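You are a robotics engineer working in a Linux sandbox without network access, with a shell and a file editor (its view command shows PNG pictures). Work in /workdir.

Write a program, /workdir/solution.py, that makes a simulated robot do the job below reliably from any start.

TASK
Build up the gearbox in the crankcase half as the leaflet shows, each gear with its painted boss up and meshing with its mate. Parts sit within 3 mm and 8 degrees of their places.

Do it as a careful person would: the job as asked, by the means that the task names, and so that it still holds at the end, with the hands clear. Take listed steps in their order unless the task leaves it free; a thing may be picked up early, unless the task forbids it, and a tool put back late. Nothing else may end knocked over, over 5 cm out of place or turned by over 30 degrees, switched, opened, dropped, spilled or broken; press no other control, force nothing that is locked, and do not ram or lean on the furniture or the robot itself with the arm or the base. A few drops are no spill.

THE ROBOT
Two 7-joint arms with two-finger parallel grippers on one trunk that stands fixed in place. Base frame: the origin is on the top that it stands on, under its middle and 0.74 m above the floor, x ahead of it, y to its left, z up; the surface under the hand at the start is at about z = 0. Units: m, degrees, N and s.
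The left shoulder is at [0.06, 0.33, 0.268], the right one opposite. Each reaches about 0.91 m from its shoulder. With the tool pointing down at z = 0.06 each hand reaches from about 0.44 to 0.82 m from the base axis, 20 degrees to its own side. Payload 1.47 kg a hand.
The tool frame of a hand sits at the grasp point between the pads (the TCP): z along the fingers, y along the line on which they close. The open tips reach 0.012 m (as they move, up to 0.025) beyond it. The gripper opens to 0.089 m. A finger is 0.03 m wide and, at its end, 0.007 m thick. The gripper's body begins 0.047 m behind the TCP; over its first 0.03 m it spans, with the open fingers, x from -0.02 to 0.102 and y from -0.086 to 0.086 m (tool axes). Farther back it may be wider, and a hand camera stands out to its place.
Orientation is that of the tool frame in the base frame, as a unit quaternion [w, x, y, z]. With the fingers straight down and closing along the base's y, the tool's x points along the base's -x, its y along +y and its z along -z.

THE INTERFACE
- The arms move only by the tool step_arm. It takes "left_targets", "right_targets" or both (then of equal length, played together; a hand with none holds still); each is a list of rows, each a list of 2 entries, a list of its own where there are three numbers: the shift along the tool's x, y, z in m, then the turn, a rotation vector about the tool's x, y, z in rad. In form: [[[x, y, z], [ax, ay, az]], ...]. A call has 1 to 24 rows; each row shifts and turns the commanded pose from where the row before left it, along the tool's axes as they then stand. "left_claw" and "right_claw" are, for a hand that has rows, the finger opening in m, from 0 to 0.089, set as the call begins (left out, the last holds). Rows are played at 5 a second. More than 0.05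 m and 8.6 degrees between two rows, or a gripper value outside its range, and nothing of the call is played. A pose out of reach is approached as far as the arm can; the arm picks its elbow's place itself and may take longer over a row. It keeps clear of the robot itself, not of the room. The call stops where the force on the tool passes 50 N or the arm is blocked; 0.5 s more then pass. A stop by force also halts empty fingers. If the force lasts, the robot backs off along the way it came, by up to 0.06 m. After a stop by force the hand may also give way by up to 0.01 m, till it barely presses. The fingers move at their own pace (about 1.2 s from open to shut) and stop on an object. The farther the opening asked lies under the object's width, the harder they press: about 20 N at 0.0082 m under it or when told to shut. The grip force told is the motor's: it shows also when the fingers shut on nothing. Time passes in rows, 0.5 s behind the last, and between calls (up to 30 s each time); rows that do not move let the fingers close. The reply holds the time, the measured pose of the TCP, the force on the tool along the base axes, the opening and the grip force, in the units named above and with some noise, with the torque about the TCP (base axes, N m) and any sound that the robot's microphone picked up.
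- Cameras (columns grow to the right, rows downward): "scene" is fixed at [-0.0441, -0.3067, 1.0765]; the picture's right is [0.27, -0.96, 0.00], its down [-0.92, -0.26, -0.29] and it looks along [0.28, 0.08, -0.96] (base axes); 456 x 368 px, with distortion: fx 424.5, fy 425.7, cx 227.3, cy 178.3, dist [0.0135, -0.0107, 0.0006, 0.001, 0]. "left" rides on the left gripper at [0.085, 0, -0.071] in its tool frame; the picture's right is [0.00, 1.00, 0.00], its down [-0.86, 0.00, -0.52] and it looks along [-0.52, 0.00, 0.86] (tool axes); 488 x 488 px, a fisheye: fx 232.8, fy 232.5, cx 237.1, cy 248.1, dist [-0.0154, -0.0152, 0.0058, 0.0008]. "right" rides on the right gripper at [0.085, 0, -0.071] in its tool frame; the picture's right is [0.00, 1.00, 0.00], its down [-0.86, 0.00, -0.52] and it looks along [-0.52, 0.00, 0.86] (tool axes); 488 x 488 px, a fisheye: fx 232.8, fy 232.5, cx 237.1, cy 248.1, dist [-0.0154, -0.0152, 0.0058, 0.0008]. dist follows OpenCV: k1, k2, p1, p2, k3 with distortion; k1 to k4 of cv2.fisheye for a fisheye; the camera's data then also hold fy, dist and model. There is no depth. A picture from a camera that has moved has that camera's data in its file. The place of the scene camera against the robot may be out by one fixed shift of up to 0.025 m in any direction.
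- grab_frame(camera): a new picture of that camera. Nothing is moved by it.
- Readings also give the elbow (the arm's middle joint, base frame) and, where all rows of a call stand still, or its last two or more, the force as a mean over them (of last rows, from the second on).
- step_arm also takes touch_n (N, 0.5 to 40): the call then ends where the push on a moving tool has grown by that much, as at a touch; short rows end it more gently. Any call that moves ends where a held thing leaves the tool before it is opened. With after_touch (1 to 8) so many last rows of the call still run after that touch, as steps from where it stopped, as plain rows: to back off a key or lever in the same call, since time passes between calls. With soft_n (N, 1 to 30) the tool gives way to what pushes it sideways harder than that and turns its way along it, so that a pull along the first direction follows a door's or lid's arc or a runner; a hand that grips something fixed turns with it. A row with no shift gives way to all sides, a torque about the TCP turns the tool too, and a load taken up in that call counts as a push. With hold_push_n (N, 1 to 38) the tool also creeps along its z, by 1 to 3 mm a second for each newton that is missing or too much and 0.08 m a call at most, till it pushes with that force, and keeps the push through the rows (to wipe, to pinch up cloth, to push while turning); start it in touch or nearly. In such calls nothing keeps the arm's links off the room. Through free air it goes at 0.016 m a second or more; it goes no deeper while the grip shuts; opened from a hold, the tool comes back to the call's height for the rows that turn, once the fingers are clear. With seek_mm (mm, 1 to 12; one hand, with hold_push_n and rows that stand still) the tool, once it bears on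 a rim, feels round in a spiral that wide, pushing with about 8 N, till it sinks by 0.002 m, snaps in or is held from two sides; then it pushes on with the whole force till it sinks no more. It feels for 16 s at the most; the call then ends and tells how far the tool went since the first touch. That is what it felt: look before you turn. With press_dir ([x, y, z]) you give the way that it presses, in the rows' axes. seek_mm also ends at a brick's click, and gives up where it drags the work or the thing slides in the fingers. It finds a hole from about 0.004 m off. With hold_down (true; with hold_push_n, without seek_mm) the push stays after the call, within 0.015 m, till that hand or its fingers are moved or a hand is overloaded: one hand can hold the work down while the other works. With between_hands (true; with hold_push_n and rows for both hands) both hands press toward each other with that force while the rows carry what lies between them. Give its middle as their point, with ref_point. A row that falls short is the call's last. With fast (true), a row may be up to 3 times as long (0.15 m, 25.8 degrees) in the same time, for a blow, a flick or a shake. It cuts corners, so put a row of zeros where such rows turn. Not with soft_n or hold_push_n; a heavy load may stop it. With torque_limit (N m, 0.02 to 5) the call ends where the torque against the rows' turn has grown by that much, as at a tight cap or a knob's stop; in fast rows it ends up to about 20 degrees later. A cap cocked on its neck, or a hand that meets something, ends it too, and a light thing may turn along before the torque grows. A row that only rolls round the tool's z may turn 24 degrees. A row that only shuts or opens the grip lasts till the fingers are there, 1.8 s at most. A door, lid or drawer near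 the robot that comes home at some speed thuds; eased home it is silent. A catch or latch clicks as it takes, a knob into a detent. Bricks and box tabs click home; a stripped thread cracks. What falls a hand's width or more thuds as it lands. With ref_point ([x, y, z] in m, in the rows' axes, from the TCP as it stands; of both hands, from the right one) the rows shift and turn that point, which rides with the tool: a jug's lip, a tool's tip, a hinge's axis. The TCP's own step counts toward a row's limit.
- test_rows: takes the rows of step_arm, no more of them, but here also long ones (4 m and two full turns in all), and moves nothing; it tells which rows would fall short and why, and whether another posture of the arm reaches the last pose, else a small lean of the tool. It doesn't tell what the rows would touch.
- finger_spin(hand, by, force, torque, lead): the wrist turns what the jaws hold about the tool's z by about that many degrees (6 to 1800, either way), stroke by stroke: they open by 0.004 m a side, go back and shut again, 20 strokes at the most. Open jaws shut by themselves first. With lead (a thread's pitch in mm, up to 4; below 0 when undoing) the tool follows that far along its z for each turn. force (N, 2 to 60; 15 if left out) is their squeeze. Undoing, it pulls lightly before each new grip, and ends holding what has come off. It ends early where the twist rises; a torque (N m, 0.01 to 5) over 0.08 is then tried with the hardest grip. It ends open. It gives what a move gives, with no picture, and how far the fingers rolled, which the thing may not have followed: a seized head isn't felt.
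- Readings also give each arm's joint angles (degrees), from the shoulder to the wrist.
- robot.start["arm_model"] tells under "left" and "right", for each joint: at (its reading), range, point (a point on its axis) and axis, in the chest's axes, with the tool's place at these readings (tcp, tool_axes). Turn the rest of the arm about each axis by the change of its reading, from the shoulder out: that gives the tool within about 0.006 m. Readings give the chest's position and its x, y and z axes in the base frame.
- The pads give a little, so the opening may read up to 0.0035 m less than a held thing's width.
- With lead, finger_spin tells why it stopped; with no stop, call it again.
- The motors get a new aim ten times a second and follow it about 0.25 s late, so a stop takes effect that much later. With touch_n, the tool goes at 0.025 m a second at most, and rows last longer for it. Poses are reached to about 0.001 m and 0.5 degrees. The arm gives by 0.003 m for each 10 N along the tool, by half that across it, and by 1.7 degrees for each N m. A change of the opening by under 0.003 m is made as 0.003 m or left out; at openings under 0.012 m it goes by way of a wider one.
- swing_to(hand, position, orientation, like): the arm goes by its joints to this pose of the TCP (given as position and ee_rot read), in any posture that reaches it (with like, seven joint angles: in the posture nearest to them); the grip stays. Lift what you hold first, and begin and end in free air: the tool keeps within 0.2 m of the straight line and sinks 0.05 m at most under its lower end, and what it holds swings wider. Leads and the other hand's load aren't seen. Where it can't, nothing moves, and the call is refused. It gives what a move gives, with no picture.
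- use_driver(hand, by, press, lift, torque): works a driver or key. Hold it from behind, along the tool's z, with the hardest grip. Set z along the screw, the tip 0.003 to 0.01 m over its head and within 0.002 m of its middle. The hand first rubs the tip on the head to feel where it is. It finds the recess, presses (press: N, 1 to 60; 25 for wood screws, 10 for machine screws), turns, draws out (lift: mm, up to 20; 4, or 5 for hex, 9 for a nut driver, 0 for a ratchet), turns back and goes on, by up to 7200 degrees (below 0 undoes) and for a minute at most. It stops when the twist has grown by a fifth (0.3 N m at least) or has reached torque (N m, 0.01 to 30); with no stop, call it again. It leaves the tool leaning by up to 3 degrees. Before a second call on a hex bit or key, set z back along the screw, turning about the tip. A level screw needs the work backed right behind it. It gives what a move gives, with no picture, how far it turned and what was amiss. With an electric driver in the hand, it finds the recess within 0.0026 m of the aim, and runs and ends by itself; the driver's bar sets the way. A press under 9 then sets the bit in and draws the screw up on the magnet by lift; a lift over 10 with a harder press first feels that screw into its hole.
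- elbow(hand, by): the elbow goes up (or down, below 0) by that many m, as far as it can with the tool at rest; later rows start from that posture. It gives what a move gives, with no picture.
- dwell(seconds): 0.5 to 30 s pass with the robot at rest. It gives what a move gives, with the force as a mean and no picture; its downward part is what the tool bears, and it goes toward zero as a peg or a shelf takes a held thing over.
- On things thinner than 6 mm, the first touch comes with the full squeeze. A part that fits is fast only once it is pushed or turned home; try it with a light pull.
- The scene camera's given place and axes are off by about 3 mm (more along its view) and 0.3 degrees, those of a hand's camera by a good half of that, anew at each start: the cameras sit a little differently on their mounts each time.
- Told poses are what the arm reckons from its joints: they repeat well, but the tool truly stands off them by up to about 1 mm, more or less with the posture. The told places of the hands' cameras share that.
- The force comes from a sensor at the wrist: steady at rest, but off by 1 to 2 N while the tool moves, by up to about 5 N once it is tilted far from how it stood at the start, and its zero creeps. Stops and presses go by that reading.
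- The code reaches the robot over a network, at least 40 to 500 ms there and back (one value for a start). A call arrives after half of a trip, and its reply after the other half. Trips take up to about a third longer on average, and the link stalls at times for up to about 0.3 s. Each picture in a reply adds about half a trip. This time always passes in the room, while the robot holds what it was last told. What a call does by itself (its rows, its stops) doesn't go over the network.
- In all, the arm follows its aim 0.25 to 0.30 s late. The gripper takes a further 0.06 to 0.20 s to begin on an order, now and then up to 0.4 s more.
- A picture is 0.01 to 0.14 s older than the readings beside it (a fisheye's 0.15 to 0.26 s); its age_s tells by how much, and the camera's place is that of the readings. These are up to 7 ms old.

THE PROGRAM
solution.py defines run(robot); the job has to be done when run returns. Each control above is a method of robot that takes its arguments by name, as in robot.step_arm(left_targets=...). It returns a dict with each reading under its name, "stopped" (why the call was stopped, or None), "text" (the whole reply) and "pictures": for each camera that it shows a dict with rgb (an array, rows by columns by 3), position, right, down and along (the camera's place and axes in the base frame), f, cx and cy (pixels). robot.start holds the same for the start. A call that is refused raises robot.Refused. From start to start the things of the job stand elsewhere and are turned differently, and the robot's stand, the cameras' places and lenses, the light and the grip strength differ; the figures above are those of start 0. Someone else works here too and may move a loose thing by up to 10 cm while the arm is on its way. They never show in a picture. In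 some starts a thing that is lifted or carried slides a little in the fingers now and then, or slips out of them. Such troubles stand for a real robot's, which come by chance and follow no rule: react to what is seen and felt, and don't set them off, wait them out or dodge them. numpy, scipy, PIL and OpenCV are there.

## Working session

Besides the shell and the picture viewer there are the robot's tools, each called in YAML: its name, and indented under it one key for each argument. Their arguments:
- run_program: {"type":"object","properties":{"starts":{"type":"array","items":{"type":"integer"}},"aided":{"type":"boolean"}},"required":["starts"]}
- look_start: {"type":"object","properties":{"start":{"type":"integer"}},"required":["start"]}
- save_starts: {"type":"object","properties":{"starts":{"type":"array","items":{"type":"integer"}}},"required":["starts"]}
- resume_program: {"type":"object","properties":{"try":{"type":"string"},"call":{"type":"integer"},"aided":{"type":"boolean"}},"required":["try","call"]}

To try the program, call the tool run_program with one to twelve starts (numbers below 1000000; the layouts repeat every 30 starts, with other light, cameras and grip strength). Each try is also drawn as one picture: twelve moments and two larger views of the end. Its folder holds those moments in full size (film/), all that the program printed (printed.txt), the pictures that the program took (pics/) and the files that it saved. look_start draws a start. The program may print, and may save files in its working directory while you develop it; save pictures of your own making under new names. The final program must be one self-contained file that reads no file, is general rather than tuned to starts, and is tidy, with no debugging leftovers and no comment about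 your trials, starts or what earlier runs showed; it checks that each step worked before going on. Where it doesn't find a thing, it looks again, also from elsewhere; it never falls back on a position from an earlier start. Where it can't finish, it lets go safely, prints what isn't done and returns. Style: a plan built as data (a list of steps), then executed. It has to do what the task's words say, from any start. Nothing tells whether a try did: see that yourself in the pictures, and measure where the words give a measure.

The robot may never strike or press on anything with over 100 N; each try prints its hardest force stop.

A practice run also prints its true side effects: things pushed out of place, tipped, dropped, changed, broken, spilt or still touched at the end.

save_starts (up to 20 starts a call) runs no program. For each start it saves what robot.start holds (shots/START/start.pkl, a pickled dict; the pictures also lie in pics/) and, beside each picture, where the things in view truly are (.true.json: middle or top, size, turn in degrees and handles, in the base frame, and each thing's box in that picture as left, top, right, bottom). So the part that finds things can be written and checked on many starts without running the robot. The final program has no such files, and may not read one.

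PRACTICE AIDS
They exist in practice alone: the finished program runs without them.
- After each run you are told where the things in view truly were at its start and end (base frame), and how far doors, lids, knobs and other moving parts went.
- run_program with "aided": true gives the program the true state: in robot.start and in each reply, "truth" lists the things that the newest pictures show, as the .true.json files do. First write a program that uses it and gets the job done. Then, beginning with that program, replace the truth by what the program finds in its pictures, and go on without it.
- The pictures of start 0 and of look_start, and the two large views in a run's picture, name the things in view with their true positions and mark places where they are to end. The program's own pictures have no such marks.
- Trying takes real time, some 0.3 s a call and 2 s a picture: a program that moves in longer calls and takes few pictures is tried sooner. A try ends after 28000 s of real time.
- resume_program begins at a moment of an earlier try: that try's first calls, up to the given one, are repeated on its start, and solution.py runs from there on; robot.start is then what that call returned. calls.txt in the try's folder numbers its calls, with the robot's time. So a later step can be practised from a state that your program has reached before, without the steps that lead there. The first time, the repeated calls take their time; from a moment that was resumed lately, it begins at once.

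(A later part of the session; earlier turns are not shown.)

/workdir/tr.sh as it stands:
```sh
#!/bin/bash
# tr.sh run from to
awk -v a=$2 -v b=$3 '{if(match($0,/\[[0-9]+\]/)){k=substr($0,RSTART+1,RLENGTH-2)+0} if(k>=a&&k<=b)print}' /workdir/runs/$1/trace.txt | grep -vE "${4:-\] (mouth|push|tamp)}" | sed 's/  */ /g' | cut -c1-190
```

run_program:
  starts: [7,29,0,6,10,11,12,13,14,15,16,18]
  aided: true

```text
start 7: the program ran to its end; ended at 974 s after 521 calls; force stops 0; side effects: none; picture: runs/027_start7/film.png
truly, at the start (base frame, m): shaft bearing middle [0.203, 0.383, 0.018], turned 157.0 degrees; shaft bearing middle [0.186, 0.141, 0.018], turned -110.0 degrees; main shaft middle [0.365, 0.317, 0.064], turned 81.0 degrees; lay shaft middle [0.411, 0.285, 0.065], turned -90.0 degrees; white marked lay gear middle [0.416, -0.176, 0.02], turned 11.0 degrees; red marked main gear middle [0.367, 0.222, 0.02], turned 26.0 degrees; red marked lay gear middle [0.3, -0.312, 0.02], turned -10.0 degrees; yellow marked main gear middle [0.302, 0.291, 0.02], turned -114.0 degrees; yellow marked lay gear middle [0.308, -0.18, 0.02], turned -90.0 degrees; blue marked main gear middle [0.333, 0.385, 0.02], turned -90.0 degrees; blue marked lay gear middle [0.287, -0.243, 0.02], turned -92.0 degrees; thrust washer middle [0.248, 0.24, 0.021], turned -90.0 degrees; thrust washer middle [0.248, 0.3, 0.021], turned -90.0 degrees; shift drum middle [0.264, 0.369, 0.058], turned 119.0 degrees; kick start spindle middle [0.311, 0.22, 0.026], turned -89.0 degrees; oil strainer middle [0.193, -0.18, 0.029], turned -90.0 degrees
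truly, at the end (base frame, m): shaft bearing middle [0.319, 0.047, 0.056], turned -60.0 degrees; main shaft middle [0.319, 0.047, 0.09], turned 1.0 degrees; lay shaft middle [0.319, 0.005, 0.09], turned -134.0 degrees; white marked lay gear middle [0.32, 0.004, 0.071], turned 28.0 degrees; red marked main gear middle [0.319, 0.046, 0.087], turned -39.0 degrees; red marked lay gear middle [0.319, 0.005, 0.087], turned 58.0 degrees; yellow marked main gear middle [0.319, 0.047, 0.103], turned -158.0 degrees; yellow marked lay gear middle [0.319, 0.005, 0.103], turned -37.0 degrees; blue marked main gear middle [0.319, 0.047, 0.119], turned 172.0 degrees; blue marked lay gear middle [0.319, 0.005, 0.119], turned 3.0 degrees; thrust washer middle [0.319, 0.046, 0.128], turned -95.0 degrees; thrust washer middle [0.319, 0.004, 0.128], turned -96.0 degrees; shift drum middle [0.379, 0.029, 0.084], turned 92.0 degrees; kick start spindle middle [0.307, -0.053, 0.082], turned -61.0 degrees; oil strainer middle [0.263, 0.04, 0.053], turned -90.0 degrees; hollow dowel middle [0.245, -0.062, 0.06], turned -28.0 degrees
[74] lay shaft's bearing: it is not where it was
[456] near dowel: it lies otherwise than it seemed
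[521] The gearbox is built up.
[521] sim 974 cpu 81 mem 299

start 29: the program ran to its end; ended at 872 s after 487 calls; force stops 0; side effects: none; picture: runs/027_start29/film.png
truly, at the start (base frame, m): shaft bearing middle [0.135, 0.032, 0.006], turned -55.0 degrees; shaft bearing middle [0.21, 0.162, 0.018], turned 55.0 degrees; main shaft middle [0.385, 0.119, 0.064], turned -173.0 degrees; lay shaft middle [0.462, 0.185, 0.065], turned -90.0 degrees; white marked lay gear middle [0.448, -0.28, 0.02], turned -90.0 degrees; red marked main gear middle [0.515, 0.226, 0.014], turned -10.0 degrees; red marked lay gear middle [0.488, -0.415, 0.02], turned -53.0 degrees; yellow marked main gear middle [0.404, 0.206, 0.02], turned -20.0 degrees; yellow marked lay gear middle [0.358, -0.28, 0.02], turned -90.0 degrees; blue marked main gear middle [0.33, 0.304, 0.02], turned 143.0 degrees; blue marked lay gear middle [0.402, -0.369, 0.02], turned -149.0 degrees; thrust washer middle [0.298, 0.14, 0.021], turned -90.0 degrees; thrust washer middle [0.298, 0.2, 0.021], turned -90.0 degrees; shift drum middle [0.312, 0.16, 0.058], turned 1.0 degrees; kick start spindle middle [0.387, 0.303, 0.026], turned 93.0 degrees; oil strainer middle [0.243, -0.28, 0.029], turned -90.0 degrees
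truly, at the end (base frame, m): shaft bearing middle [0.369, -0.053, 0.056], turned -17.0 degrees; main shaft middle [0.369, -0.053, 0.09], turned 108.0 degrees; lay shaft middle [0.369, -0.095, 0.09], turned -119.0 degrees; white marked lay gear middle [0.369, -0.095, 0.071], turned 15.0 degrees; red marked main gear middle [0.369, -0.053, 0.087], turned -97.0 degrees; red marked lay gear middle [0.369, -0.095, 0.087], turned 56.0 degrees; yellow marked main gear middle [0.369, -0.053, 0.103], turned -58.0 degrees; yellow marked lay gear middle [0.37, -0.095, 0.103], turned -15.0 degrees; blue marked main gear middle [0.369, -0.053, 0.119], turned 150.0 degrees; blue marked lay gear middle [0.369, -0.095, 0.119], turned -34.0 degrees; thrust washer middle [0.369, -0.095, 0.128], turned -97.0 degrees; thrust washer middle [0.369, -0.053, 0.128], turned -112.0 degrees; shift drum middle [0.429, -0.071, 0.084], turned 20.0 degrees; kick start spindle middle [0.357, -0.153, 0.082], turned 134.0 degrees; oil strainer middle [0.313, -0.06, 0.053], turned -90.0 degrees; hollow dowel middle [0.295, -0.162, 0.06], turned -5.0 degrees
[487] The gearbox is built up.
[487] sim 872 cpu 67 mem 288

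start 0: the program ran to its end; ended at 729 s after 431 calls; force stops 0; side effects: none; picture: runs/027_start0/film.png
truly, at the start (base frame, m): shaft bearing middle [0.092, 0.025, 0.006], turned 144.0 degrees; shaft bearing middle [0.285, 0.076, 0.018], turned 180.0 degrees; main shaft middle [0.461, -0.065, 0.065], turned -90.0 degrees; lay shaft middle [0.461, -0.015, 0.065], turned -90.0 degrees; white marked lay gear middle [0.448, -0.48, 0.02], turned -90.0 degrees; red marked main gear middle [0.358, -0.046, 0.02], turned -101.0 degrees; red marked lay gear middle [0.474, -0.628, 0.02], turned -25.0 degrees; yellow marked main gear middle [0.358, 0.02, 0.02], turned -75.0 degrees; yellow marked lay gear middle [0.351, -0.465, 0.02], turned -173.0 degrees; blue marked main gear middle [0.383, 0.085, 0.02], turned -90.0 degrees; blue marked lay gear middle [0.371, -0.58, 0.02], turned -105.0 degrees; thrust washer middle [0.298, -0.06, 0.021], turned -90.0 degrees; thrust washer middle [0.298, 0.0, 0.021], turned -90.0 degrees; shift drum middle [0.506, 0.041, 0.046], turned -178.0 degrees; kick start spindle middle [0.461, 0.088, 0.062], turned -90.0 degrees; oil strainer middle [0.243, -0.48, 0.029], turned -90.0 degrees
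truly, at the end (base frame, m): shaft bearing middle [0.369, -0.295, 0.056], turned 41.0 degrees; shaft bearing middle [0.369, -0.253, 0.056], turned -155.0 degrees; main shaft middle [0.369, -0.253, 0.09], turned -116.0 degrees; lay shaft middle [0.37, -0.295, 0.09], turned -70.0 degrees; white marked lay gear middle [0.37, -0.295, 0.071], turned -136.0 degrees; red marked main gear middle [0.369, -0.253, 0.087], turned -92.0 degrees; red marked lay gear middle [0.37, -0.295, 0.087], turned 85.0 degrees; yellow marked main gear middle [0.369, -0.252, 0.103], turned -71.0 degrees; yellow marked lay gear middle [0.37, -0.295, 0.103], turned -69.0 degrees; blue marked main gear middle [0.37, -0.253, 0.119], turned -82.0 degrees; blue marked lay gear middle [0.37, -0.295, 0.119], turned 21.0 degrees; thrust washer middle [0.369, -0.295, 0.128], turned -87.0 degrees; thrust washer middle [0.37, -0.253, 0.128], turned -82.0 degrees; shift drum middle [0.429, -0.271, 0.084], turned 166.0 degrees; kick start spindle middle [0.358, -0.353, 0.082], turned -89.0 degrees; oil strainer middle [0.313, -0.26, 0.053], turned -90.0 degrees
[431] The gearbox is built up.
[431] sim 729 cpu 50 mem 274

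start 6: the program ran to its end; ended at 1298 s after 673 calls; force stops 0; side effects: none; picture: runs/027_start6/film.png
truly, at the start (base frame, m): shaft bearing middle [0.217, 0.35, 0.018], turned 69.0 degrees; shaft bearing middle [0.18, -0.032, 0.018], turned -58.0 degrees; main shaft middle [0.462, 0.236, 0.052], turned -38.0 degrees; lay shaft middle [0.411, 0.235, 0.065], turned -90.0 degrees; white marked lay gear middle [0.398, -0.23, 0.02], turned -90.0 degrees; red marked main gear middle [0.346, 0.201, 0.02], turned 86.0 degrees; red marked lay gear middle [0.398, -0.325, 0.02], turned -90.0 degrees; yellow marked main gear middle [0.333, 0.26, 0.02], turned -90.0 degrees; yellow marked lay gear middle [0.309, -0.207, 0.02], turned -126.0 degrees; blue marked main gear middle [0.353, 0.345, 0.02], turned -169.0 degrees; blue marked lay gear middle [0.331, -0.336, 0.02], turned 95.0 degrees; thrust washer middle [0.248, 0.19, 0.021], turned -90.0 degrees; thrust washer middle [0.248, 0.253, 0.021], turned -90.0 degrees; shift drum middle [0.465, 0.289, 0.046], turned 178.0 degrees; kick start spindle middle [0.249, 0.231, 0.064], turned 146.0 degrees; oil strainer middle [0.193, -0.23, 0.029], turned -90.0 degrees
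truly, at the end (base frame, m): shaft bearing middle [0.319, -0.003, 0.056], turned -25.0 degrees; main shaft middle [0.319, -0.003, 0.09], turned -129.0 degrees; lay shaft middle [0.319, -0.045, 0.09], turned -133.0 degrees; white marked lay gear middle [0.319, -0.045, 0.071], turned -4.0 degrees; red marked lay gear middle [0.319, -0.045, 0.087], turned 8.0 degrees; yellow marked lay gear middle [0.319, -0.045, 0.103], turned -149.0 degrees; blue marked main gear middle [0.319, -0.003, 0.119], turned -175.0 degrees; blue marked lay gear middle [0.319, -0.045, 0.119], turned -159.0 degrees; thrust washer middle [0.32, -0.004, 0.128], turned -96.0 degrees; thrust washer middle [0.319, -0.045, 0.128], turned -99.0 degrees; shift drum middle [0.379, -0.021, 0.084], turned 165.0 degrees; kick start spindle middle [0.307, -0.103, 0.082], turned 94.0 degrees; oil strainer middle [0.263, -0.01, 0.053], turned 89.0 degrees; hollow dowel middle [0.245, -0.111, 0.06], turned 8.0 degrees; hollow dowel middle [0.394, 0.085, 0.06], turned -111.0 degrees; blue work shirt middle [0.248, 0.53, 0.048], its own corners (two of the hem, then the upper outer ends) [[0.244, 0.624, 0.008], [0.267, 0.518, 0.006], [0.121, 0.615, 0.016], [0.311, 0.596, 0.005]], the middle of its top edge [0.21, 0.42, 0.008], 12% lying open
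[230] yellow lay gear: it slipped out of the fingers
[308] blue main gear: it slipped out of the fingers
[557] oil strainer: it has shifted too far in the fingers
[574] oil strainer: it is not where it was
[673] The gearbox is built up.
[673] sim 1298 cpu 110 mem 298

start 10: the program ran to its end; ended at 1411 s after 655 calls; force stops 0; side effects: none; picture: runs/027_start10/film.png
truly, at the start (base frame, m): shaft bearing middle [0.125, -0.089, 0.012], turned -46.0 degrees; shaft bearing middle [0.21, 0.311, 0.018], turned 45.0 degrees; main shaft middle [0.411, 0.185, 0.065], turned -90.0 degrees; lay shaft middle [0.411, 0.235, 0.065], turned -90.0 degrees; white marked lay gear middle [0.398, -0.23, 0.02], turned -90.0 degrees; red marked main gear middle [0.3, 0.19, 0.02], turned -75.0 degrees; red marked lay gear middle [0.417, -0.315, 0.02], turned 121.0 degrees; yellow marked main gear middle [0.333, 0.26, 0.02], turned -90.0 degrees; yellow marked lay gear middle [0.314, -0.187, 0.02], turned 86.0 degrees; blue marked main gear middle [0.333, 0.335, 0.02], turned -90.0 degrees; blue marked lay gear middle [0.307, -0.366, 0.02], turned -148.0 degrees; thrust washer middle [0.248, 0.19, 0.021], turned -90.0 degrees; thrust washer middle [0.248, 0.25, 0.021], turned -90.0 degrees; shift drum middle [0.46, 0.275, 0.046], turned 127.0 degrees; kick start spindle middle [0.273, 0.259, 0.056], turned 73.0 degrees; oil strainer middle [0.193, -0.23, 0.029], turned -90.0 degrees
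truly, at the end (base frame, m): shaft bearing middle [0.319, -0.003, 0.056], turned 50.0 degrees; main shaft middle [0.319, -0.003, 0.09], turned -115.0 degrees; lay shaft middle [0.319, -0.045, 0.09], turned -126.0 degrees; white marked lay gear middle [0.319, -0.045, 0.071], turned -20.0 degrees; red marked lay gear middle [0.319, -0.045, 0.087], turned -138.0 degrees; yellow marked lay gear middle [0.319, -0.045, 0.103], turned 125.0 degrees; blue marked main gear middle [0.319, -0.003, 0.119], turned -139.0 degrees; blue marked lay gear middle [0.319, -0.045, 0.119], turned -57.0 degrees; thrust washer middle [0.319, -0.003, 0.128], turned -93.0 degrees; thrust washer middle [0.319, -0.045, 0.128], turned -17.0 degrees; shift drum middle [0.379, -0.021, 0.084], turned 122.0 degrees; kick start spindle middle [0.307, -0.103, 0.082], turned 59.0 degrees; oil strainer middle [0.263, -0.01, 0.053], turned 90.0 degrees; hollow dowel middle [0.245, -0.111, 0.06], turned -129.0 degrees; hollow dowel middle [0.393, 0.085, 0.06], turned -81.0 degrees; blue work shirt middle [0.236, 0.538, 0.048], its own corners (two of the hem, then the upper outer ends) [[0.235, 0.633, 0.008], [0.254, 0.526, 0.006], [0.112, 0.628, 0.016], [0.301, 0.602, 0.005]], the middle of its top edge [0.194, 0.43, 0.008], 12% lying open
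[259] blue main gear: it slipped out of the fingers
[420] lay shaft's thrust washer: it slipped out of the fingers
[448] kick start spindle: something is not where it was
[497] kick start spindle: it slipped out of the fingers
[548] kick start spindle: it cannot be made out in the fingers
[655] The gearbox is built up.
[655] sim 1411 cpu 139 mem 493

start 11: the program ran to its end; ended at 866 s after 470 calls; force stops 0; side effects: none; picture: runs/027_start11/film.png
truly, at the start (base frame, m): shaft bearing middle [0.103, -0.046, 0.006], turned 118.0 degrees; shaft bearing middle [0.231, 0.007, 0.018], turned -27.0 degrees; main shaft middle [0.302, 0.255, 0.064], turned -59.0 degrees; lay shaft middle [0.461, 0.185, 0.065], turned -90.0 degrees; white marked lay gear middle [0.457, -0.26, 0.02], turned 141.0 degrees; red marked main gear middle [0.4, 0.136, 0.02], turned -143.0 degrees; red marked lay gear middle [0.496, -0.375, 0.02], turned 22.0 degrees; yellow marked main gear middle [0.383, 0.21, 0.02], turned -90.0 degrees; yellow marked lay gear middle [0.358, -0.28, 0.02], turned -90.0 degrees; blue marked main gear middle [0.392, 0.3, 0.02], turned 59.0 degrees; blue marked lay gear middle [0.384, -0.409, 0.02], turned 175.0 degrees; thrust washer middle [0.298, 0.14, 0.021], turned -90.0 degrees; thrust washer middle [0.298, 0.2, 0.021], turned -90.0 degrees; shift drum middle [0.323, 0.198, 0.058], turned -96.0 degrees; kick start spindle middle [0.517, 0.265, 0.044], turned -171.0 degrees; oil strainer middle [0.243, -0.28, 0.029], turned -90.0 degrees
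truly, at the end (base frame, m): shaft bearing middle [0.369, -0.053, 0.056], turned -68.0 degrees; main shaft middle [0.369, -0.053, 0.09], turned -93.0 degrees; lay shaft middle [0.369, -0.096, 0.09], turned -130.0 degrees; white marked lay gear middle [0.369, -0.096, 0.071], turned -148.0 degrees; red marked main gear middle [0.369, -0.053, 0.087], turned -162.0 degrees; red marked lay gear middle [0.369, -0.096, 0.087], turned 99.0 degrees; yellow marked main gear middle [0.37, -0.053, 0.103], turned -123.0 degrees; yellow marked lay gear middle [0.369, -0.096, 0.103], turned -12.0 degrees; blue marked main gear middle [0.37, -0.053, 0.119], turned 71.0 degrees; blue marked lay gear middle [0.369, -0.096, 0.119], turned -76.0 degrees; thrust washer middle [0.37, -0.054, 0.128], turned -92.0 degrees; thrust washer middle [0.369, -0.096, 0.128], turned -93.0 degrees; shift drum middle [0.429, -0.071, 0.084], turned -81.0 degrees; kick start spindle middle [0.357, -0.154, 0.082], turned 118.0 degrees; oil strainer middle [0.313, -0.06, 0.053], turned -89.0 degrees; hollow dowel middle [0.295, -0.162, 0.06], turned 136.0 degrees
[470] The gearbox is built up.
[470] sim 866 cpu 46 mem 279

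start 12: the program ran to its end; ended at 1311 s after 555 calls; force stops 0; side effects: none; picture: runs/027_start12/film.png
truly, at the start (base frame, m): shaft bearing middle [0.094, -0.09, 0.006], turned -138.0 degrees; shaft bearing middle [0.166, 0.202, 0.018], turned 24.0 degrees; main shaft middle [0.466, 0.254, 0.052], turned 168.0 degrees; lay shaft middle [0.411, 0.235, 0.065], turned -90.0 degrees; white marked lay gear middle [0.405, -0.205, 0.02], turned -162.0 degrees; red marked main gear middle [0.251, 0.302, 0.02], turned -40.0 degrees; red marked lay gear middle [0.435, -0.374, 0.02], turned 108.0 degrees; yellow marked main gear middle [0.333, 0.26, 0.02], turned -90.0 degrees; yellow marked lay gear middle [0.308, -0.23, 0.02], turned -90.0 degrees; blue marked main gear middle [0.319, 0.338, 0.02], turned 71.0 degrees; blue marked lay gear middle [0.283, -0.362, 0.02], turned -124.0 degrees; thrust washer middle [0.248, 0.19, 0.021], turned -90.0 degrees; thrust washer middle [0.248, 0.25, 0.021], turned -90.0 degrees; shift drum middle [0.288, 0.184, 0.058], turned 159.0 degrees; kick start spindle middle [0.411, 0.338, 0.062], turned -90.0 degrees; oil strainer middle [0.193, -0.23, 0.029], turned -90.0 degrees
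truly, at the end (base frame, m): shaft bearing middle [0.319, -0.003, 0.056], turned 158.0 degrees; main shaft middle [0.319, -0.003, 0.09], turned 81.0 degrees; lay shaft middle [0.319, -0.045, 0.09], turned -132.0 degrees; white marked lay gear middle [0.319, -0.046, 0.071], turned -68.0 degrees; red marked main gear middle [0.319, -0.003, 0.087], turned -84.0 degrees; red marked lay gear middle [0.319, -0.046, 0.087], turned -149.0 degrees; yellow marked main gear middle [0.319, -0.003, 0.103], turned -132.0 degrees; yellow marked lay gear middle [0.319, -0.045, 0.103], turned -29.0 degrees; blue marked main gear middle [0.319, -0.003, 0.119], turned -7.0 degrees; blue marked lay gear middle [0.319, -0.045, 0.119], turned -20.0 degrees; thrust washer middle [0.248, 0.19, 0.021], turned -90.0 degrees; thrust washer middle [0.319, -0.003, 0.128], turned -90.0 degrees; shift drum middle [0.379, -0.021, 0.084], turned 174.0 degrees; kick start spindle middle [0.307, -0.103, 0.082], turned -171.0 degrees; oil strainer middle [0.263, -0.01, 0.053], turned 89.0 degrees; hollow dowel middle [0.245, -0.112, 0.06], turned -41.0 degrees
[48] main shaft's bearing: it is not where it was
[224] red main gear: the fingers met something
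[387] lay shaft's thrust washer: it is not where it was
[425] lay shaft's thrust washer: no grip on it is in reach
[555] The gearbox is built up.
[555] sim 1311 cpu 90 mem 294

start 13: the program ran to its end; ended at 1631 s after 703 calls; force stops 0; side effects: none; picture: runs/027_start13/film.png
truly, at the start (base frame, m): shaft bearing middle [0.112, 0.152, 0.006], turned -165.0 degrees; shaft bearing middle [0.203, -0.152, 0.018], turned -27.0 degrees; main shaft middle [0.428, 0.025, 0.064], turned -78.0 degrees; lay shaft middle [0.461, 0.085, 0.065], turned -90.0 degrees; white marked lay gear middle [0.448, -0.38, 0.02], turned -90.0 degrees; red marked main gear middle [0.383, 0.035, 0.02], turned -90.0 degrees; red marked lay gear middle [0.488, -0.504, 0.02], turned -24.0 degrees; yellow marked main gear middle [0.366, 0.104, 0.02], turned 48.0 degrees; yellow marked lay gear middle [0.344, -0.363, 0.02], turned 58.0 degrees; blue marked main gear middle [0.337, 0.192, 0.02], turned 77.0 degrees; blue marked lay gear middle [0.358, -0.475, 0.02], turned -90.0 degrees; thrust washer middle [0.298, 0.04, 0.021], turned -90.0 degrees; thrust washer middle [0.298, 0.1, 0.021], turned -90.0 degrees; shift drum middle [0.518, 0.181, 0.046], turned 76.0 degrees; kick start spindle middle [0.407, 0.188, 0.056], turned 127.0 degrees; oil strainer middle [0.243, -0.38, 0.029], turned -90.0 degrees
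truly, at the end (base frame, m): shaft bearing middle [0.369, -0.153, 0.056], turned -45.0 degrees; main shaft middle [0.369, -0.153, 0.09], turned 134.0 degrees; lay shaft middle [0.369, -0.195, 0.09], turned -75.0 degrees; white marked lay gear middle [0.37, -0.195, 0.071], turned -155.0 degrees; red marked main gear middle [0.369, -0.153, 0.087], turned -112.0 degrees; red marked lay gear middle [0.369, -0.195, 0.087], turned 98.0 degrees; yellow marked main gear middle [0.369, -0.153, 0.103], turned 60.0 degrees; yellow marked lay gear middle [0.369, -0.196, 0.103], turned 146.0 degrees; blue marked main gear middle [0.369, -0.153, 0.119], turned 74.0 degrees; blue marked lay gear middle [0.369, -0.195, 0.119], turned 23.0 degrees; thrust washer middle [0.369, -0.153, 0.128], turned -86.0 degrees; thrust washer middle [0.369, -0.195, 0.128], turned -82.0 degrees; shift drum middle [0.429, -0.171, 0.084], turned 74.0 degrees; kick start spindle middle [0.357, -0.253, 0.082], turned 118.0 degrees; oil strainer middle [0.313, -0.16, 0.053], turned -90.0 degrees; hollow dowel middle [0.444, -0.065, 0.06], turned -172.0 degrees
[138] main shaft: it is not to be seen at its seat
[188] main shaft: it lies otherwise than it seemed
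[193] main shaft: it lies otherwise than it seemed
[198] main shaft: it lies otherwise than it seemed
[208] main shaft: the fingers did not close on it
[312] white lay gear: it slipped out of the fingers
[562] near dowel: it slipped out of the fingers
[613] near dowel: it slipped out of the fingers
[703] The gearbox is built up.
[703] sim 1631 cpu 241 mem 325

start 14: the program ran to its end; ended at 829 s after 463 calls; force stops 0; side effects: none; picture: runs/027_start14/film.png
truly, at the start (base frame, m): shaft bearing middle [0.229, 0.102, 0.018], turned -3.0 degrees; shaft bearing middle [0.204, 0.18, 0.018], turned 114.0 degrees; main shaft middle [0.494, 0.175, 0.064], turned 85.0 degrees; lay shaft middle [0.461, 0.235, 0.065], turned -90.0 degrees; white marked lay gear middle [0.448, -0.23, 0.02], turned -90.0 degrees; red marked main gear middle [0.414, 0.173, 0.02], turned -144.0 degrees; red marked lay gear middle [0.448, -0.367, 0.02], turned 111.0 degrees; yellow marked main gear middle [0.399, 0.253, 0.02], turned -118.0 degrees; yellow marked lay gear middle [0.359, -0.207, 0.02], turned 167.0 degrees; blue marked main gear middle [0.375, 0.354, 0.02], turned -157.0 degrees; blue marked lay gear middle [0.366, -0.299, 0.02], turned 86.0 degrees; thrust washer middle [0.298, 0.19, 0.021], turned -90.0 degrees; thrust washer middle [0.298, 0.25, 0.021], turned -90.0 degrees; shift drum middle [0.323, 0.245, 0.058], turned 37.0 degrees; kick start spindle middle [0.512, 0.275, 0.044], turned 156.0 degrees; oil strainer middle [0.243, -0.23, 0.029], turned -90.0 degrees
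truly, at the end (base frame, m): shaft bearing middle [0.369, -0.003, 0.056], turned 19.0 degrees; main shaft middle [0.369, -0.003, 0.09], turned 66.0 degrees; lay shaft middle [0.369, -0.045, 0.09], turned -127.0 degrees; white marked lay gear middle [0.369, -0.045, 0.071], turned -10.0 degrees; red marked lay gear middle [0.369, -0.045, 0.087], turned 170.0 degrees; yellow marked lay gear middle [0.369, -0.045, 0.103], turned -120.0 degrees; blue marked main gear middle [0.369, -0.003, 0.119], turned 75.0 degrees; blue marked lay gear middle [0.369, -0.045, 0.119], turned 166.0 degrees; thrust washer middle [0.369, -0.004, 0.128], turned -84.0 degrees; thrust washer middle [0.369, -0.045, 0.128], turned -101.0 degrees; shift drum middle [0.429, -0.021, 0.084], turned 36.0 degrees; kick start spindle middle [0.357, -0.103, 0.082], turned 93.0 degrees; oil strainer middle [0.313, -0.011, 0.053], turned -90.0 degrees; hollow dowel middle [0.295, -0.112, 0.06], turned 5.0 degrees; hollow dowel middle [0.443, 0.085, 0.06], turned 26.0 degrees; blue work shirt middle [0.359, 0.543, 0.048], its own corners (two of the hem, then the upper outer ends) [[0.349, 0.637, 0.008], [0.379, 0.533, 0.006], [0.227, 0.62, 0.016], [0.418, 0.614, 0.005]], the middle of its top edge [0.329, 0.431, 0.008], 12% lying open
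[463] The gearbox is built up.
[463] sim 829 cpu 61 mem 283

start 15: the program ran to its end; ended at 884 s after 437 calls; force stops 0; side effects: none; picture: runs/027_start15/film.png
truly, at the start (base frame, m): shaft bearing middle [0.144, 0.215, 0.006], turned 118.0 degrees; shaft bearing middle [0.199, 0.132, 0.018], turned 1.0 degrees; main shaft middle [0.461, 0.235, 0.065], turned -90.0 degrees; lay shaft middle [0.462, 0.285, 0.065], turned -90.0 degrees; white marked lay gear middle [0.448, -0.18, 0.02], turned -90.0 degrees; red marked main gear middle [0.396, 0.237, 0.02], turned 71.0 degrees; red marked lay gear middle [0.463, -0.328, 0.02], turned -121.0 degrees; yellow marked main gear middle [0.405, 0.295, 0.02], turned -64.0 degrees; yellow marked lay gear middle [0.303, -0.136, 0.02], turned -73.0 degrees; blue marked main gear middle [0.383, 0.385, 0.02], turned -90.0 degrees; blue marked lay gear middle [0.335, -0.267, 0.02], turned 5.0 degrees; thrust washer middle [0.298, 0.24, 0.021], turned -90.0 degrees; thrust washer middle [0.298, 0.3, 0.021], turned -90.0 degrees; shift drum middle [0.513, 0.296, 0.046], turned -21.0 degrees; kick start spindle middle [0.311, 0.366, 0.056], turned 3.0 degrees; oil strainer middle [0.243, -0.18, 0.029], turned -90.0 degrees
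truly, at the end (base frame, m): shaft bearing middle [0.369, 0.047, 0.056], turned 22.0 degrees; main shaft middle [0.369, 0.047, 0.09], turned -102.0 degrees; lay shaft middle [0.369, 0.005, 0.09], turned -140.0 degrees; white marked lay gear middle [0.37, 0.005, 0.071], turned -25.0 degrees; red marked lay gear middle [0.369, 0.005, 0.087], turned -50.0 degrees; yellow marked lay gear middle [0.37, 0.005, 0.103], turned -9.0 degrees; blue marked main gear middle [0.369, 0.047, 0.119], turned 164.0 degrees; blue marked lay gear middle [0.369, 0.005, 0.119], turned 77.0 degrees; thrust washer middle [0.369, 0.047, 0.128], turned -102.0 degrees; thrust washer middle [0.369, 0.004, 0.128], turned -98.0 degrees; shift drum middle [0.429, 0.029, 0.084], turned -29.0 degrees; kick start spindle middle [0.357, -0.053, 0.082], turned -81.0 degrees; oil strainer middle [0.313, 0.04, 0.053], turned -90.0 degrees; hollow dowel middle [0.295, -0.061, 0.06], turned -147.0 degrees; hollow dowel middle [0.444, 0.135, 0.06], turned 171.0 degrees; blue work shirt middle [0.321, 0.586, 0.048], its own corners (two of the hem, then the upper outer ends) [[0.308, 0.68, 0.008], [0.341, 0.577, 0.006], [0.187, 0.658, 0.016], [0.377, 0.659, 0.005]], the middle of its top edge [0.294, 0.473, 0.008], 12% lying open
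[437] The gearbox is built up.
[437] sim 884 cpu 45 mem 272

start 16: the program ran to its end; ended at 1081 s after 541 calls; force stops 0; side effects: none; picture: runs/027_start16/film.png
truly, at the start (base frame, m): shaft bearing middle [0.148, 0.208, 0.006], turned -150.0 degrees; shaft bearing middle [0.198, 0.272, 0.018], turned 108.0 degrees; main shaft middle [0.461, 0.135, 0.065], turned -90.0 degrees; lay shaft middle [0.461, 0.185, 0.065], turned -90.0 degrees; white marked lay gear middle [0.458, -0.278, 0.02], turned 96.0 degrees; red marked main gear middle [0.514, 0.3, 0.014], turned -64.0 degrees; red marked lay gear middle [0.501, -0.382, 0.019], turned 161.0 degrees; yellow marked main gear middle [0.385, 0.232, 0.02], turned 166.0 degrees; yellow marked lay gear middle [0.358, -0.28, 0.02], turned -90.0 degrees; blue marked main gear middle [0.35, 0.299, 0.02], turned -96.0 degrees; blue marked lay gear middle [0.347, -0.363, 0.02], turned -81.0 degrees; thrust washer middle [0.298, 0.14, 0.021], turned -90.0 degrees; thrust washer middle [0.298, 0.2, 0.021], turned -90.0 degrees; shift drum middle [0.327, 0.194, 0.058], turned 106.0 degrees; kick start spindle middle [0.579, 0.234, 0.014], turned 95.0 degrees; oil strainer middle [0.243, -0.28, 0.029], turned -90.0 degrees
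truly, at the end (base frame, m): shaft bearing middle [0.369, -0.053, 0.056], turned -179.0 degrees; main shaft middle [0.369, -0.054, 0.09], turned -107.0 degrees; lay shaft middle [0.369, -0.095, 0.09], turned -129.0 degrees; white marked lay gear middle [0.369, -0.096, 0.071], turned 178.0 degrees; red marked main gear middle [0.369, -0.053, 0.087], turned -119.0 degrees; red marked lay gear middle [0.369, -0.096, 0.087], turned -120.0 degrees; yellow marked main gear middle [0.369, -0.053, 0.103], turned 123.0 degrees; yellow marked lay gear middle [0.369, -0.096, 0.103], turned -16.0 degrees; blue marked main gear middle [0.369, -0.053, 0.119], turned -85.0 degrees; blue marked lay gear middle [0.37, -0.095, 0.119], turned 30.0 degrees; thrust washer middle [0.369, -0.053, 0.128], turned -95.0 degrees; thrust washer middle [0.298, 0.198, 0.021], turned -90.0 degrees; shift drum middle [0.429, -0.072, 0.084], turned 118.0 degrees; kick start spindle middle [0.357, -0.153, 0.082], turned 94.0 degrees; oil strainer middle [0.313, -0.06, 0.053], turned -90.0 degrees; hollow dowel middle [0.444, 0.035, 0.06], turned 28.0 degrees
[190] red lay gear: it slipped out of the fingers
[381] lay shaft's thrust washer: the fingers did not close on it
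[419] lay shaft's thrust washer: no grip on it is in reach
[541] The gearbox is built up.
[541] sim 1081 cpu 85 mem 291

start 18: the program ran to its end; ended at 972 s after 497 calls; force stops 0; side effects: none; picture: runs/027_start18/film.png
truly, at the start (base frame, m): shaft bearing middle [0.19, -0.09, 0.018], turned -77.0 degrees; shaft bearing middle [0.053, -0.07, 0.006], turned -11.0 degrees; main shaft middle [0.467, 0.281, 0.052], turned -85.0 degrees; lay shaft middle [0.411, 0.235, 0.065], turned -90.0 degrees; white marked lay gear middle [0.404, -0.218, 0.02], turned 171.0 degrees; red marked main gear middle [0.333, 0.185, 0.02], turned -90.0 degrees; red marked lay gear middle [0.455, -0.318, 0.018], turned 24.0 degrees; yellow marked main gear middle [0.354, 0.242, 0.02], turned 106.0 degrees; yellow marked lay gear middle [0.307, -0.256, 0.02], turned 152.0 degrees; blue marked main gear middle [0.327, 0.324, 0.02], turned -27.0 degrees; blue marked lay gear middle [0.294, -0.357, 0.02], turned 169.0 degrees; thrust washer middle [0.248, 0.19, 0.021], turned -90.0 degrees; thrust washer middle [0.248, 0.25, 0.021], turned -90.0 degrees; shift drum middle [0.291, 0.255, 0.058], turned -101.0 degrees; kick start spindle middle [0.411, 0.338, 0.062], turned -90.0 degrees; oil strainer middle [0.193, -0.23, 0.029], turned -90.0 degrees
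truly, at the end (base frame, m): shaft bearing middle [0.319, -0.003, 0.056], turned -25.0 degrees; main shaft middle [0.319, -0.003, 0.09], turned -136.0 degrees; lay shaft middle [0.319, -0.045, 0.09], turned -123.0 degrees; white marked lay gear middle [0.32, -0.045, 0.071], turned -118.0 degrees; red marked lay gear middle [0.319, -0.045, 0.087], turned 108.0 degrees; yellow marked lay gear middle [0.32, -0.045, 0.103], turned -114.0 degrees; blue marked main gear middle [0.319, -0.003, 0.119], turned -133.0 degrees; blue marked lay gear middle [0.319, -0.045, 0.119], turned -78.0 degrees; thrust washer middle [0.319, -0.003, 0.128], turned -86.0 degrees; thrust washer middle [0.32, -0.045, 0.128], turned 150.0 degrees; shift drum middle [0.379, -0.021, 0.084], turned -99.0 degrees; kick start spindle middle [0.307, -0.103, 0.082], turned -166.0 degrees; oil strainer middle [0.263, -0.01, 0.053], turned 90.0 degrees; hollow dowel middle [0.394, 0.085, 0.06], turned 133.0 degrees; hollow dowel middle [0.245, -0.111, 0.06], turned -92.0 degrees; blue work shirt middle [0.331, 0.542, 0.048], its own corners (two of the hem, then the upper outer ends) [[0.326, 0.636, 0.008], [0.35, 0.53, 0.006], [0.204, 0.626, 0.016], [0.394, 0.609, 0.005]], the middle of its top edge [0.294, 0.431, 0.008], 12% lying open
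[75] lay shaft's bearing: it is not where it was
[497] The gearbox is built up.
[497] sim 972 cpu 62 mem 289
```

```bash
cd /workdir && ./tr.sh 027_start12 362 475 XX | cut -c1-190; echo; ./tr.sh 027_start16 355 465 XX| cut -c1-190
```

```text
 [365] inspect [ 0.1 -0.3 0. ] tilt 0.0 score 0.83 0.84 was 0.72 true d[ 0.7 -0.4 -0. ] t0
 [368] closed gap 26.7 force 27.8 off [ 0.7 -0.5 0.1]
 [372] held [-0. 0.1 -0.2] tilt 0.1 sc 0.68 true d[-0.2 -0.5 -0.3] t1
 [372] mouth [-0.07 -1.34 0. ] [-0.33 -0.47 0. ]
 [375] down left 0.0 F [-0.2 0.1 0.7] xy [ 0.4 -1.2]
 [376] push left 0.0 F [-0.5 0.3 2.3] xy [ 0.5 -1.3]
 [380] seat rise 0 sc 0.65 at0 0.65 share 0.76 true d[-0.3 0.1 -0. ] t0
== [382] carry t890 thrust washer seat right cost 10.6 grip w27,0.9,0,3.0,0 at [-70. 192. 21.] lean 0 tilt 0 twist -81>7
 [387] inspect [-1.4 0.9 0. ] tilt 0.0 score 0.87 0.30 was 0.69 true d[-0.5 -0.3 0. ] t0
>>> [387] lay shaft's thrust washer: it is not where it was
 [425] changes thrust washer 0.46 [-24. -17. 49.] t90 true d[-24.7 -17. -78.6] t0
>>> [425] lay shaft's thrust washer: no grip on it is in reach
 [427] seat rise -2 sc 0.57 at0 0.57 share 0.76 true d[ 0. -41.9 -0. ] t0
 [430] seat rise -2 sc 0.57 at0 0.57 share 0.76 true d[ 0. -41.9 -0. ] t0
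== [432] carry t1031 shift drum seat left cost 0.1 grip w34,48.0,0,15.0,0 at [-30. 187. 58.] lean 0 tilt 0 twist 3>33
 [437] inspect [-0.1 -0.8 0. ] tilt 0.0 score 0.80 0.80 was 0.71 true d[ 0.3 -1.1 0.2] t0
 [440] closed gap 33.5 force 28.3 off [-0. -0.4 -0.9]
 [444] held [-0.1 0.2 -0.3] tilt 0.3 sc 0.57 true d[-0.4 -1.1 0.6] t0
 [444] mouth [ 0.21 -2.1 0. ] [0. 0. 0.]
 [447] down left 0.5 F [ 0.2 -0.2 -2.6] xy [ 0.5 -1.6]
 [448] push left 0.6 F [-1.2 2.5 5.1] xy [ 0.5 -2. ]
 [453] seat rise 1 sc 0.56 at0 0.56 share 0.98 true d[-0.1 0.4 0.1] t0
== [455] carry t1079 kick start spindle seat left cost 0.0 grip w14,54.0,0,15.0,0 at [ 94. 339. 64.] lean 0 tilt 0 twist 4>-15
 [460] inspect [-0.9 0.8 0. ] tilt 0.0 score 0.67 0.73 was 0.59 true d[ 1.1 -0.7 2.2] t0
 [463] closed gap 14.0 force 27.8 off [ 0.2 0.4 -0.9]
 [467] held [-0.2 0.2 1.8] tilt 0.4 sc 0.55 true d[ 0.1 -0.9 1. ] t0
 [467] mouth [-1.03 -1.3 -0. ] [0. 0. 0.]
 [470] down left 0.4 F [0.3 0.1 0.4] xy [-0.8 -1.5]
 [471] push left 0.3 F [-0.5 0.6 5.8] xy [-0.6 -1.7]

 [355] closed gap 26.9 force 28.1 off [-0.3 -0.2 -0.3]
 [359] held [-0.2 -0.2 -0.2] tilt 0.0 sc 0.73 true d[-0.1 0.2 0. ] t0
 [359] mouth [-0.2 0.26 -0. ] [ 0.04 -0.9 0. ]
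 [362] down left 0.3 F [-0.6 -0.8 -0.3] xy [-0.3 -0.3]
 [363] push left 0.2 F [-1.2 -0.6 2.9] xy [-0.1 -0.3]
 [367] seat rise 1 sc 0.65 at0 0.65 share 0.76 true d[ 0.6 0.1 -0. ] t0
== [370] carry t742 thrust washer seat right cost 11.4 grip w27,0.9,0,3.0,180 at [-71. 253. 21.] lean 0 tilt 0 twist 97>-71
 [376] inspect [ 0.1 -0.4 0. ] tilt 0.0 score 0.79 0.75 was 0.76 true d[0.4 0.1 0. ] t0
 [379] closed gap 25.0 force 0.1 off [-0.3 0.1 -1. ]
>>> [381] lay shaft's thrust washer: the fingers did not close on it
 [419] changes thrust washer 0.49 [-25. -19. 49.] t90 true d[-23.9 -19.3 -78.6] t0
>>> [419] lay shaft's thrust washer: no grip on it is in reach
 [421] seat rise -2 sc 0.59 at0 0.59 share 0.76 true d[ 0.7 -41.9 -0. ] t0
 [424] seat rise -3 sc 0.57 at0 0.57 share 0.76 true d[ 0.7 -41.9 -0. ] t0
== [427] carry t874 shift drum seat left cost 0.0 grip w34,48.0,0,15.0,0 at [-42. 247. 58.] lean 0 tilt 0 twist -0>32
 [431] inspect [-0. -0. -0.] tilt 0.0 score 0.79 0.80 was 0.70 true d[0.2 0.2 0.1] t0
 [434] closed gap 33.9 force 28.1 off [0. 0.1 0.8]
 [438] held [ 0.3 0.1 -0.8] tilt 0.3 sc 0.55 true d[ 0.1 -0.1 0.6] t1
 [438] mouth [-0.31 -0.04 0. ] [0. 0. 0.]
 [441] down left 0.9 F [-0.2 -1. -2.8] xy [-0.1 -0.5]
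 [442] push left 0.9 F [-3.4 2.8 6.2] xy [ 0.2 -0.7]
 [446] seat rise 1 sc 0.56 at0 0.56 share 0.98 true d[0.6 1. 0.1] t0
== [447] carry t908 kick start spindle seat left cost 5.8 grip w14,54.0,90,-10.0,180 at [211. 287. 14.] lean 0 tilt 90 twist 14>80
 [451] inspect [-0.3 0.3 0. ] tilt 90.0 score 0.67 0.68 was 0.59 true d[0.9 0.7 0. ] t90
 [454] closed gap 13.7 force 28.2 off [-0.2 -0.7 0.2]
 [459] held [-2.1 0. 0.7] tilt 0.7 sc 0.44 true d[ 0.9 0.2 -1.2] t0
 [459] mouth [0.06 0.63 0. ] [0. 0. 0.]
 [462] down left -0.9 F [ 0. -1.7 -1. ] xy [0.8 0.2]
 [463] push left -0.9 F [-1.3 -0.6 5.9] xy [ 0.8 -0.3]
```

```bash
cd /workdir && ./tr.sh 027_start13 105 275 XX | cut -c1-190; echo; ./tr.sh 027_start6 540 673 XX| cut -c1-190; echo;  ./tr.sh 027_start10 440 580 XX| cut -c1-190; ./tr.sh 027_start12 215 235 XX
```

```text
 [106] seat rise 0 sc 0.72 at0 0.72 share 0.56 true d[-0.3 -0.3 -0.5] t0
== [109] carry t249 main shaft seat right cost 0.0 grip w15,64.0,0,15.0,0 at [ 59. 177. 64.] lean 0 tilt 0 twist 2>-5
 [115] inspect [0. 0.9 0. ] tilt 0.0 score 0.71 0.68 was 0.77 true d[-0.3 -0.7 -0.4] t0
 [118] closed gap 14.7 force 27.8 off [-0.1 0.5 0.1]
 [123] held [ 0.9 -0.2 24.4] tilt 0.8 sc 0.43 true d[1.6 0.3 1.5] t0
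 [123] mouth [-0.06 0.12 0. ] [0. 0. 0.]
 [126] down left 23.8 F [-0.4 0.1 -2.4] xy [-0.9 0.3]
 [128] seek left 23.2 F [ 1. -1. 2.8] xy [-1.3 -1.1]
 [129] push left 23.1 F [ 0.5 -1. 6.5] xy [-1.2 -0.3]
 [130] held [-8.2 0.3 14.1] tilt 10.4 sc 0.52 true d[ -4.9 -2.2 -13.3] t3
 [134] seat rise 22 sc 0.22 at0 0.17 share 0.90 true d[-49.3 -27.3 22.6] t92
 [136] seat rise -3 sc 0.20 at0 0.20 share 0.90 true d[-49.3 -27.3 22.6] t92
 [138] seat rise 24 sc 0.24 at0 0.23 share 0.90 true d[-49.3 -27.3 22.6] t92
>>> [138] main shaft: it is not to be seen at its seat
 [140] seat rise 22 sc 0.23 at0 0.21 share 0.90 true d[-49.3 -27.3 22.6] t92
 [142] seat rise 21 sc 0.22 at0 0.18 share 0.90 true d[-49.3 -27.3 22.6] t92
 [144] seat rise -3 sc 0.32 at0 0.32 share 0.90 true d[-49.3 -27.3 22.6] t92
 [182] changes main shaft 0.44 [62. 26. 40.] t56 true d[ 12.8 -1.4 -26.8] t92
== [183] carry t422 main shaft ASIDE [-130. 328. 12.] t0 right cost 9.8 grip w15,39.2,40,18.8,180 at [62. 26. 40.] lean 18 tilt 56 twist -1>33
 [186] review main shaft 0.43/0.44
 [188] inspect [-5.5 -4.5 -6.2] tilt 90.0 score 0.36 0.29 was 0.44 true d[ 7.3 -5.9 -33. ] t92
>>> [188] main shaft: it lies otherwise than it seemed
== [189] carry t466 main shaft ASIDE [-86. 159. 26.] t90 right cost 12.5 grip w15,-24.6,85,-0.8,0 at [57. 21. 34.] lean 21 tilt 90 twist 12>-27
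 [193] inspect [7.8 0.6 0. ] tilt 90.0 score 0.34 0.25 was 0.36 true d[ 15.2 -5.3 -33. ] t92
>>> [193] main shaft: it lies otherwise than it seemed
== [194] carry t486 main shaft ASIDE [-84. 352. 26.] t90 right cost 11.3 grip w15,14.0,275,5.8,180 at [64. 22. 34.] lean 21 tilt 90 twist 10>-34
 [198] inspect [-3.9 12.7 1.6] tilt 87.2 score 0.33 0.31 was 0.34 true d[ 11.2 7.4 -31.4] t92
>>> [198] main shaft: it lies otherwise than it seemed
== [199] carry t510 main shaft ASIDE [-84. 350. 26.] t90 right cost 10.7 grip w15,-14.2,90,-4.8,0 at [60. 35. 36.] lean 3 tilt 87 twist -4>-34
 [201] review main shaft 0.31/0.33
 [203] inspect [ 1.5 1.7 -1.6] tilt 90.0 score 0.31 0.29 was 0.33 true d[ 12.7 9.1 -33. ] t92
 [206] closed gap 0.0 force 22.6 off [0.5 0.9 1.6]
>>> [208] main shaft: the fingers did not close on it
 [247] changes main shaft 0.49 [48. 27. 67.] t93 true d[-0.6 -0.5 -0.1] t92
== [250] carry t666 main shaft seat left cost 4.8 grip w15,48.0,45,14.7,0 at [48. 27. 67.] lean 49 tilt 93 twist -122>83
 [253] review main shaft 0.47/0.49
 [256] inspect [ 0.2 0.8 -1. ] tilt 92.3 score 0.49 0.59 was 0.49 true d[-0.4 0.3 -1.1] t92
 [259] closed gap 15.2 force 27.9 off [-0.3 0.4 -0.7]
 [264] held [-1. -0. -0.1] tilt 1.6 sc 0.51 true d[-0.7 -1.1 0.3] t1
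 [264] mouth [ 0.26 -0.48 -0. ] [0. 0. 0.]
 [267] down left 0.7 F [-0.1 -0.1 -2. ] xy [ 0.4 -0.6]
 [268] push left 0.5 F [-1.2 0.7 4.8] xy [-0. -1.8]
 [272] seat rise 0 sc 0.50 at0 0.50 share 0.90 true d[-0.3 -0.3 -0.4] t0
== [275] carry t725 lay shaft seat right cost 0.1 grip w15,64.0,0,15.0,0 at [ 92. 238. 64.] lean 0 tilt 0 twist -5>31

 [542] seat rise 0 sc 0.48 at0 0.48 share 0.72 
 [544] seat rise 0 sc 0.55 at0 0.55 share 0.72 
== [545] carry t1039 oil strainer seat right cost 5.6 grip w44,19.0,25,3.0,0 at [-127. -226. 29.] lean 25 tilt 0 twist -23>107
 [549] inspect [ 0.2 -0.8 -0. ] tilt 0.0 score 0.85 0.88 was 0.77 true d[ 0. -0.2 0. ] t0
 [552] closed gap 44.0 force 23.0 off [ 0.7 -0.6 0.5]
 [557] held [1. 0.2 6.8] tilt 12.4 sc 0.70 true d[ 1.6 -0.4 -1.2] t4
>>> [557] oil strainer: it has shifted too far in the fingers
 [561] held [2.1 0.2 3.8] tilt 1.0 sc 0.77 true d[ 1. -0.2 -2.2] t9
== [570] carry t1086 oil strainer seat left cost 1.4 grip w44,25.0,0,15.0,0 at [ 6. 208. 29.] lean 0 tilt 0 twist -65>59
 [574] inspect [-1.8 0.9 -5.8] tilt 12.1 score 0.39 0.22 was 0.85 true d[-1.2 17.5 8.2] t90
>>> [574] oil strainer: it is not where it was
 [609] changes oil strainer 0.85 [ 5. 192. 14.] t90 true d[-0.2 0.4 -0.5] t90
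== [611] carry t1179 oil strainer ASIDE [ 3. -229. 15.] t90 left cost 5.1 grip w44,20.0,90,-1.6,0 at [ 5. 192. 14.] lean 0 tilt 90 twist -65>-27
 [615] inspect [-0.1 0.5 0. ] tilt 90.0 score 0.89 0.90 was 0.85 true d[-0.3 0.9 -0.5] t90
 [618] closed gap 44.0 force 23.0 off [-0.6 -1.2 1.2]
 [622] held [ 0.2 -0. -0.1] tilt 0.3 sc 0.89 true d[-0.3 0.5 0.4] t90
== [630] carry t1215 oil strainer ASIDE [ 3. -302. 12.] t0 right cost 6.5 grip w44,5.0,45,19.6,0 at [ 3. -212. 15.] lean 45 tilt 90 twist 106>-56
 [634] inspect [ 0.4 -1.2 -0. ] tilt 90.0 score 0.89 0.88 was 0.89 true d[ 0.6 -0.6 -0.5] t90
 [637] closed gap 44.0 force 22.5 off [ 0.4 -0.3 1.3]
 [642] held [ 0.1 0.3 -0.1] tilt 1.4 sc 0.64 true d[-0.5 -0.5 0.6] t0
== [648] carry t1246 oil strainer seat right cost 1.6 grip w44,25.0,0,15.0,0 at [ 3. -302. 29.] lean 0 tilt 0 twist 85>-58
 [652] inspect [0.2 0.7 0. ] tilt 0.0 score 0.77 0.69 was 0.89 true d[0.9 0.3 0. ] t0
 [655] closed gap 44.0 force 22.3 off [0.2 1. 0.1]
 [659] held [-0.3 0.2 -0.5] tilt 0.2 sc 0.82 true d[ 0.6 -0.7 0.7] t1
 [659] mouth [-0.15 -0.54 0. ] [0. 0. 0.]
 [662] down left 12.3 F [-0.4 1. -0.5] xy [-0.3 -0.1]
 ! 664 stopped in row 6 (right hand): it sank and bears again, or is held from two sides; the commanded pose is now t
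 [664] seek left 3.4 F [-0.4 1.3 0.4] xy [-0.1 -0.8]
 [665] push left 1.2 F [-2. -0.2 5. ] xy [-0.1 -0.3]
 [670] seat rise -3 sc 0.61 at0 0.61 share 0.66 true d[ 0.8 -0. -0. ] t0
>>> [673] The gearbox is built up.
>>> [673] sim 1298 cpu 110 mem 298

 [441] push left 0.8 F [-1.3 3.1 5.6] xy [ 0.4 -0.2]
 [445] seat rise 1 sc 0.57 at0 0.57 share 0.98 true d[-0.2 0.2 0.1] t0
== [446] carry t931 kick start spindle seat left cost 0.4 grip w14,54.0,0,15.0,0 at [-46. 262. 56.] lean 0 tilt 0 twist -4>-15
 [448] review kick start spindle 0.21/0.64
>>> [448] kick start spindle: something is not where it was
 [484] changes kick start spindle 0.63 [ 3. 278. 26.] t90 true d[ 0.2 -0.4 -0. ] t90
== [486] carry t1049 kick start spindle seat left cost 3.9 grip w14,54.0,45,10.0,180 at [ 3. 278. 26.] lean 45 tilt 90 twist 17>66
 [490] inspect [0. 0. 0.] tilt 90.0 score 0.59 0.48 was 0.63 true d[ 0.2 -0.4 -0. ] t90
 [493] closed gap 13.6 force 22.9 off [-0.2 -0.4 0.4]
 ! 496 stopped in row 4 (left hand): the held thing left the tool; the commanded pose is now the measured one
>>> [497] kick start spindle: it slipped out of the fingers
 [534] changes kick start spindle 0.65 [ 24. 283. 26.] t90 true d[ 0.3 -0.6 -0. ] t90
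== [536] carry t1183 kick start spindle seat left cost 6.3 grip w14,54.0,90,-10.0,180 at [ 24. 283. 26.] lean 0 tilt 90 twist 28>97
 [540] inspect [-0.2 0.5 0. ] tilt 90.0 score 0.69 0.69 was 0.65 true d[ 0.2 -0. 0. ] t90
 [543] closed gap 13.6 force 23.0 off [ 0.3 0.2 -0. ]
 [548] held [ 0. -0. -0.3] tilt 0.2 sc 0.37 true d[-0.5 0.8 -0.1] t0
>>> [548] kick start spindle: it cannot be made out in the fingers
 [552] held [ 0. 0.1 -0.3] tilt 0.4 sc 0.39 true d[-0.6 0.3 0.3] t0
 test: right hand would fall short: row 9, 10 (row 9: the arm would meet the other arm; short by 0.073 m and 0.0 degrees; another posture of the arm reaches the last pose)
== [562] carry t1231 kick start spindle seat left cost 0.1 grip w14,54.0,0,15.0,0 at [-131. -76. 56.] lean 0 tilt 0 twist 15>-15
 [568] inspect [-0.6 -0.7 -0. ] tilt 0.0 score 0.69 0.68 was 0.69 true d[-0.6 0.5 0.2] t0
 [571] closed gap 13.9 force 22.6 off [-0. 1. 0.2]
 [576] held [ 0.3 0.2 -0.7] tilt 0.7 sc 0.58 true d[-0.5 -0.5 1. ] t0
 [576] mouth [ 0.03 -0.74 0. ] [0. 0. 0.]
 [579] down left 1.2 F [ 0.3 -0.1 0.7] xy [-0.1 -1. ]
 [580] push left 1.2 F [-0.9 1.6 5.1] xy [-0. -1.]
== [217] carry t527 red main gear seat left cost 1.0 grip w24,9.8,0,15.0,0 at [-66. 305. 20.] lean 0 tilt 0 twist 66>-3
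 [221] inspect [-0.7 -0.3 0. ] tilt 0.0 score 0.80 0.81 was 0.59 true d[ 0.7 -0.5 0.1] t0
>>> [224] red main gear: the fingers met something
== [226] carry t546 red main gear seat right cost 2.1 grip w24,9.8,0,15.0,0 at [-67. 304. 20.] lean 0 tilt 0 twist -2>3
```

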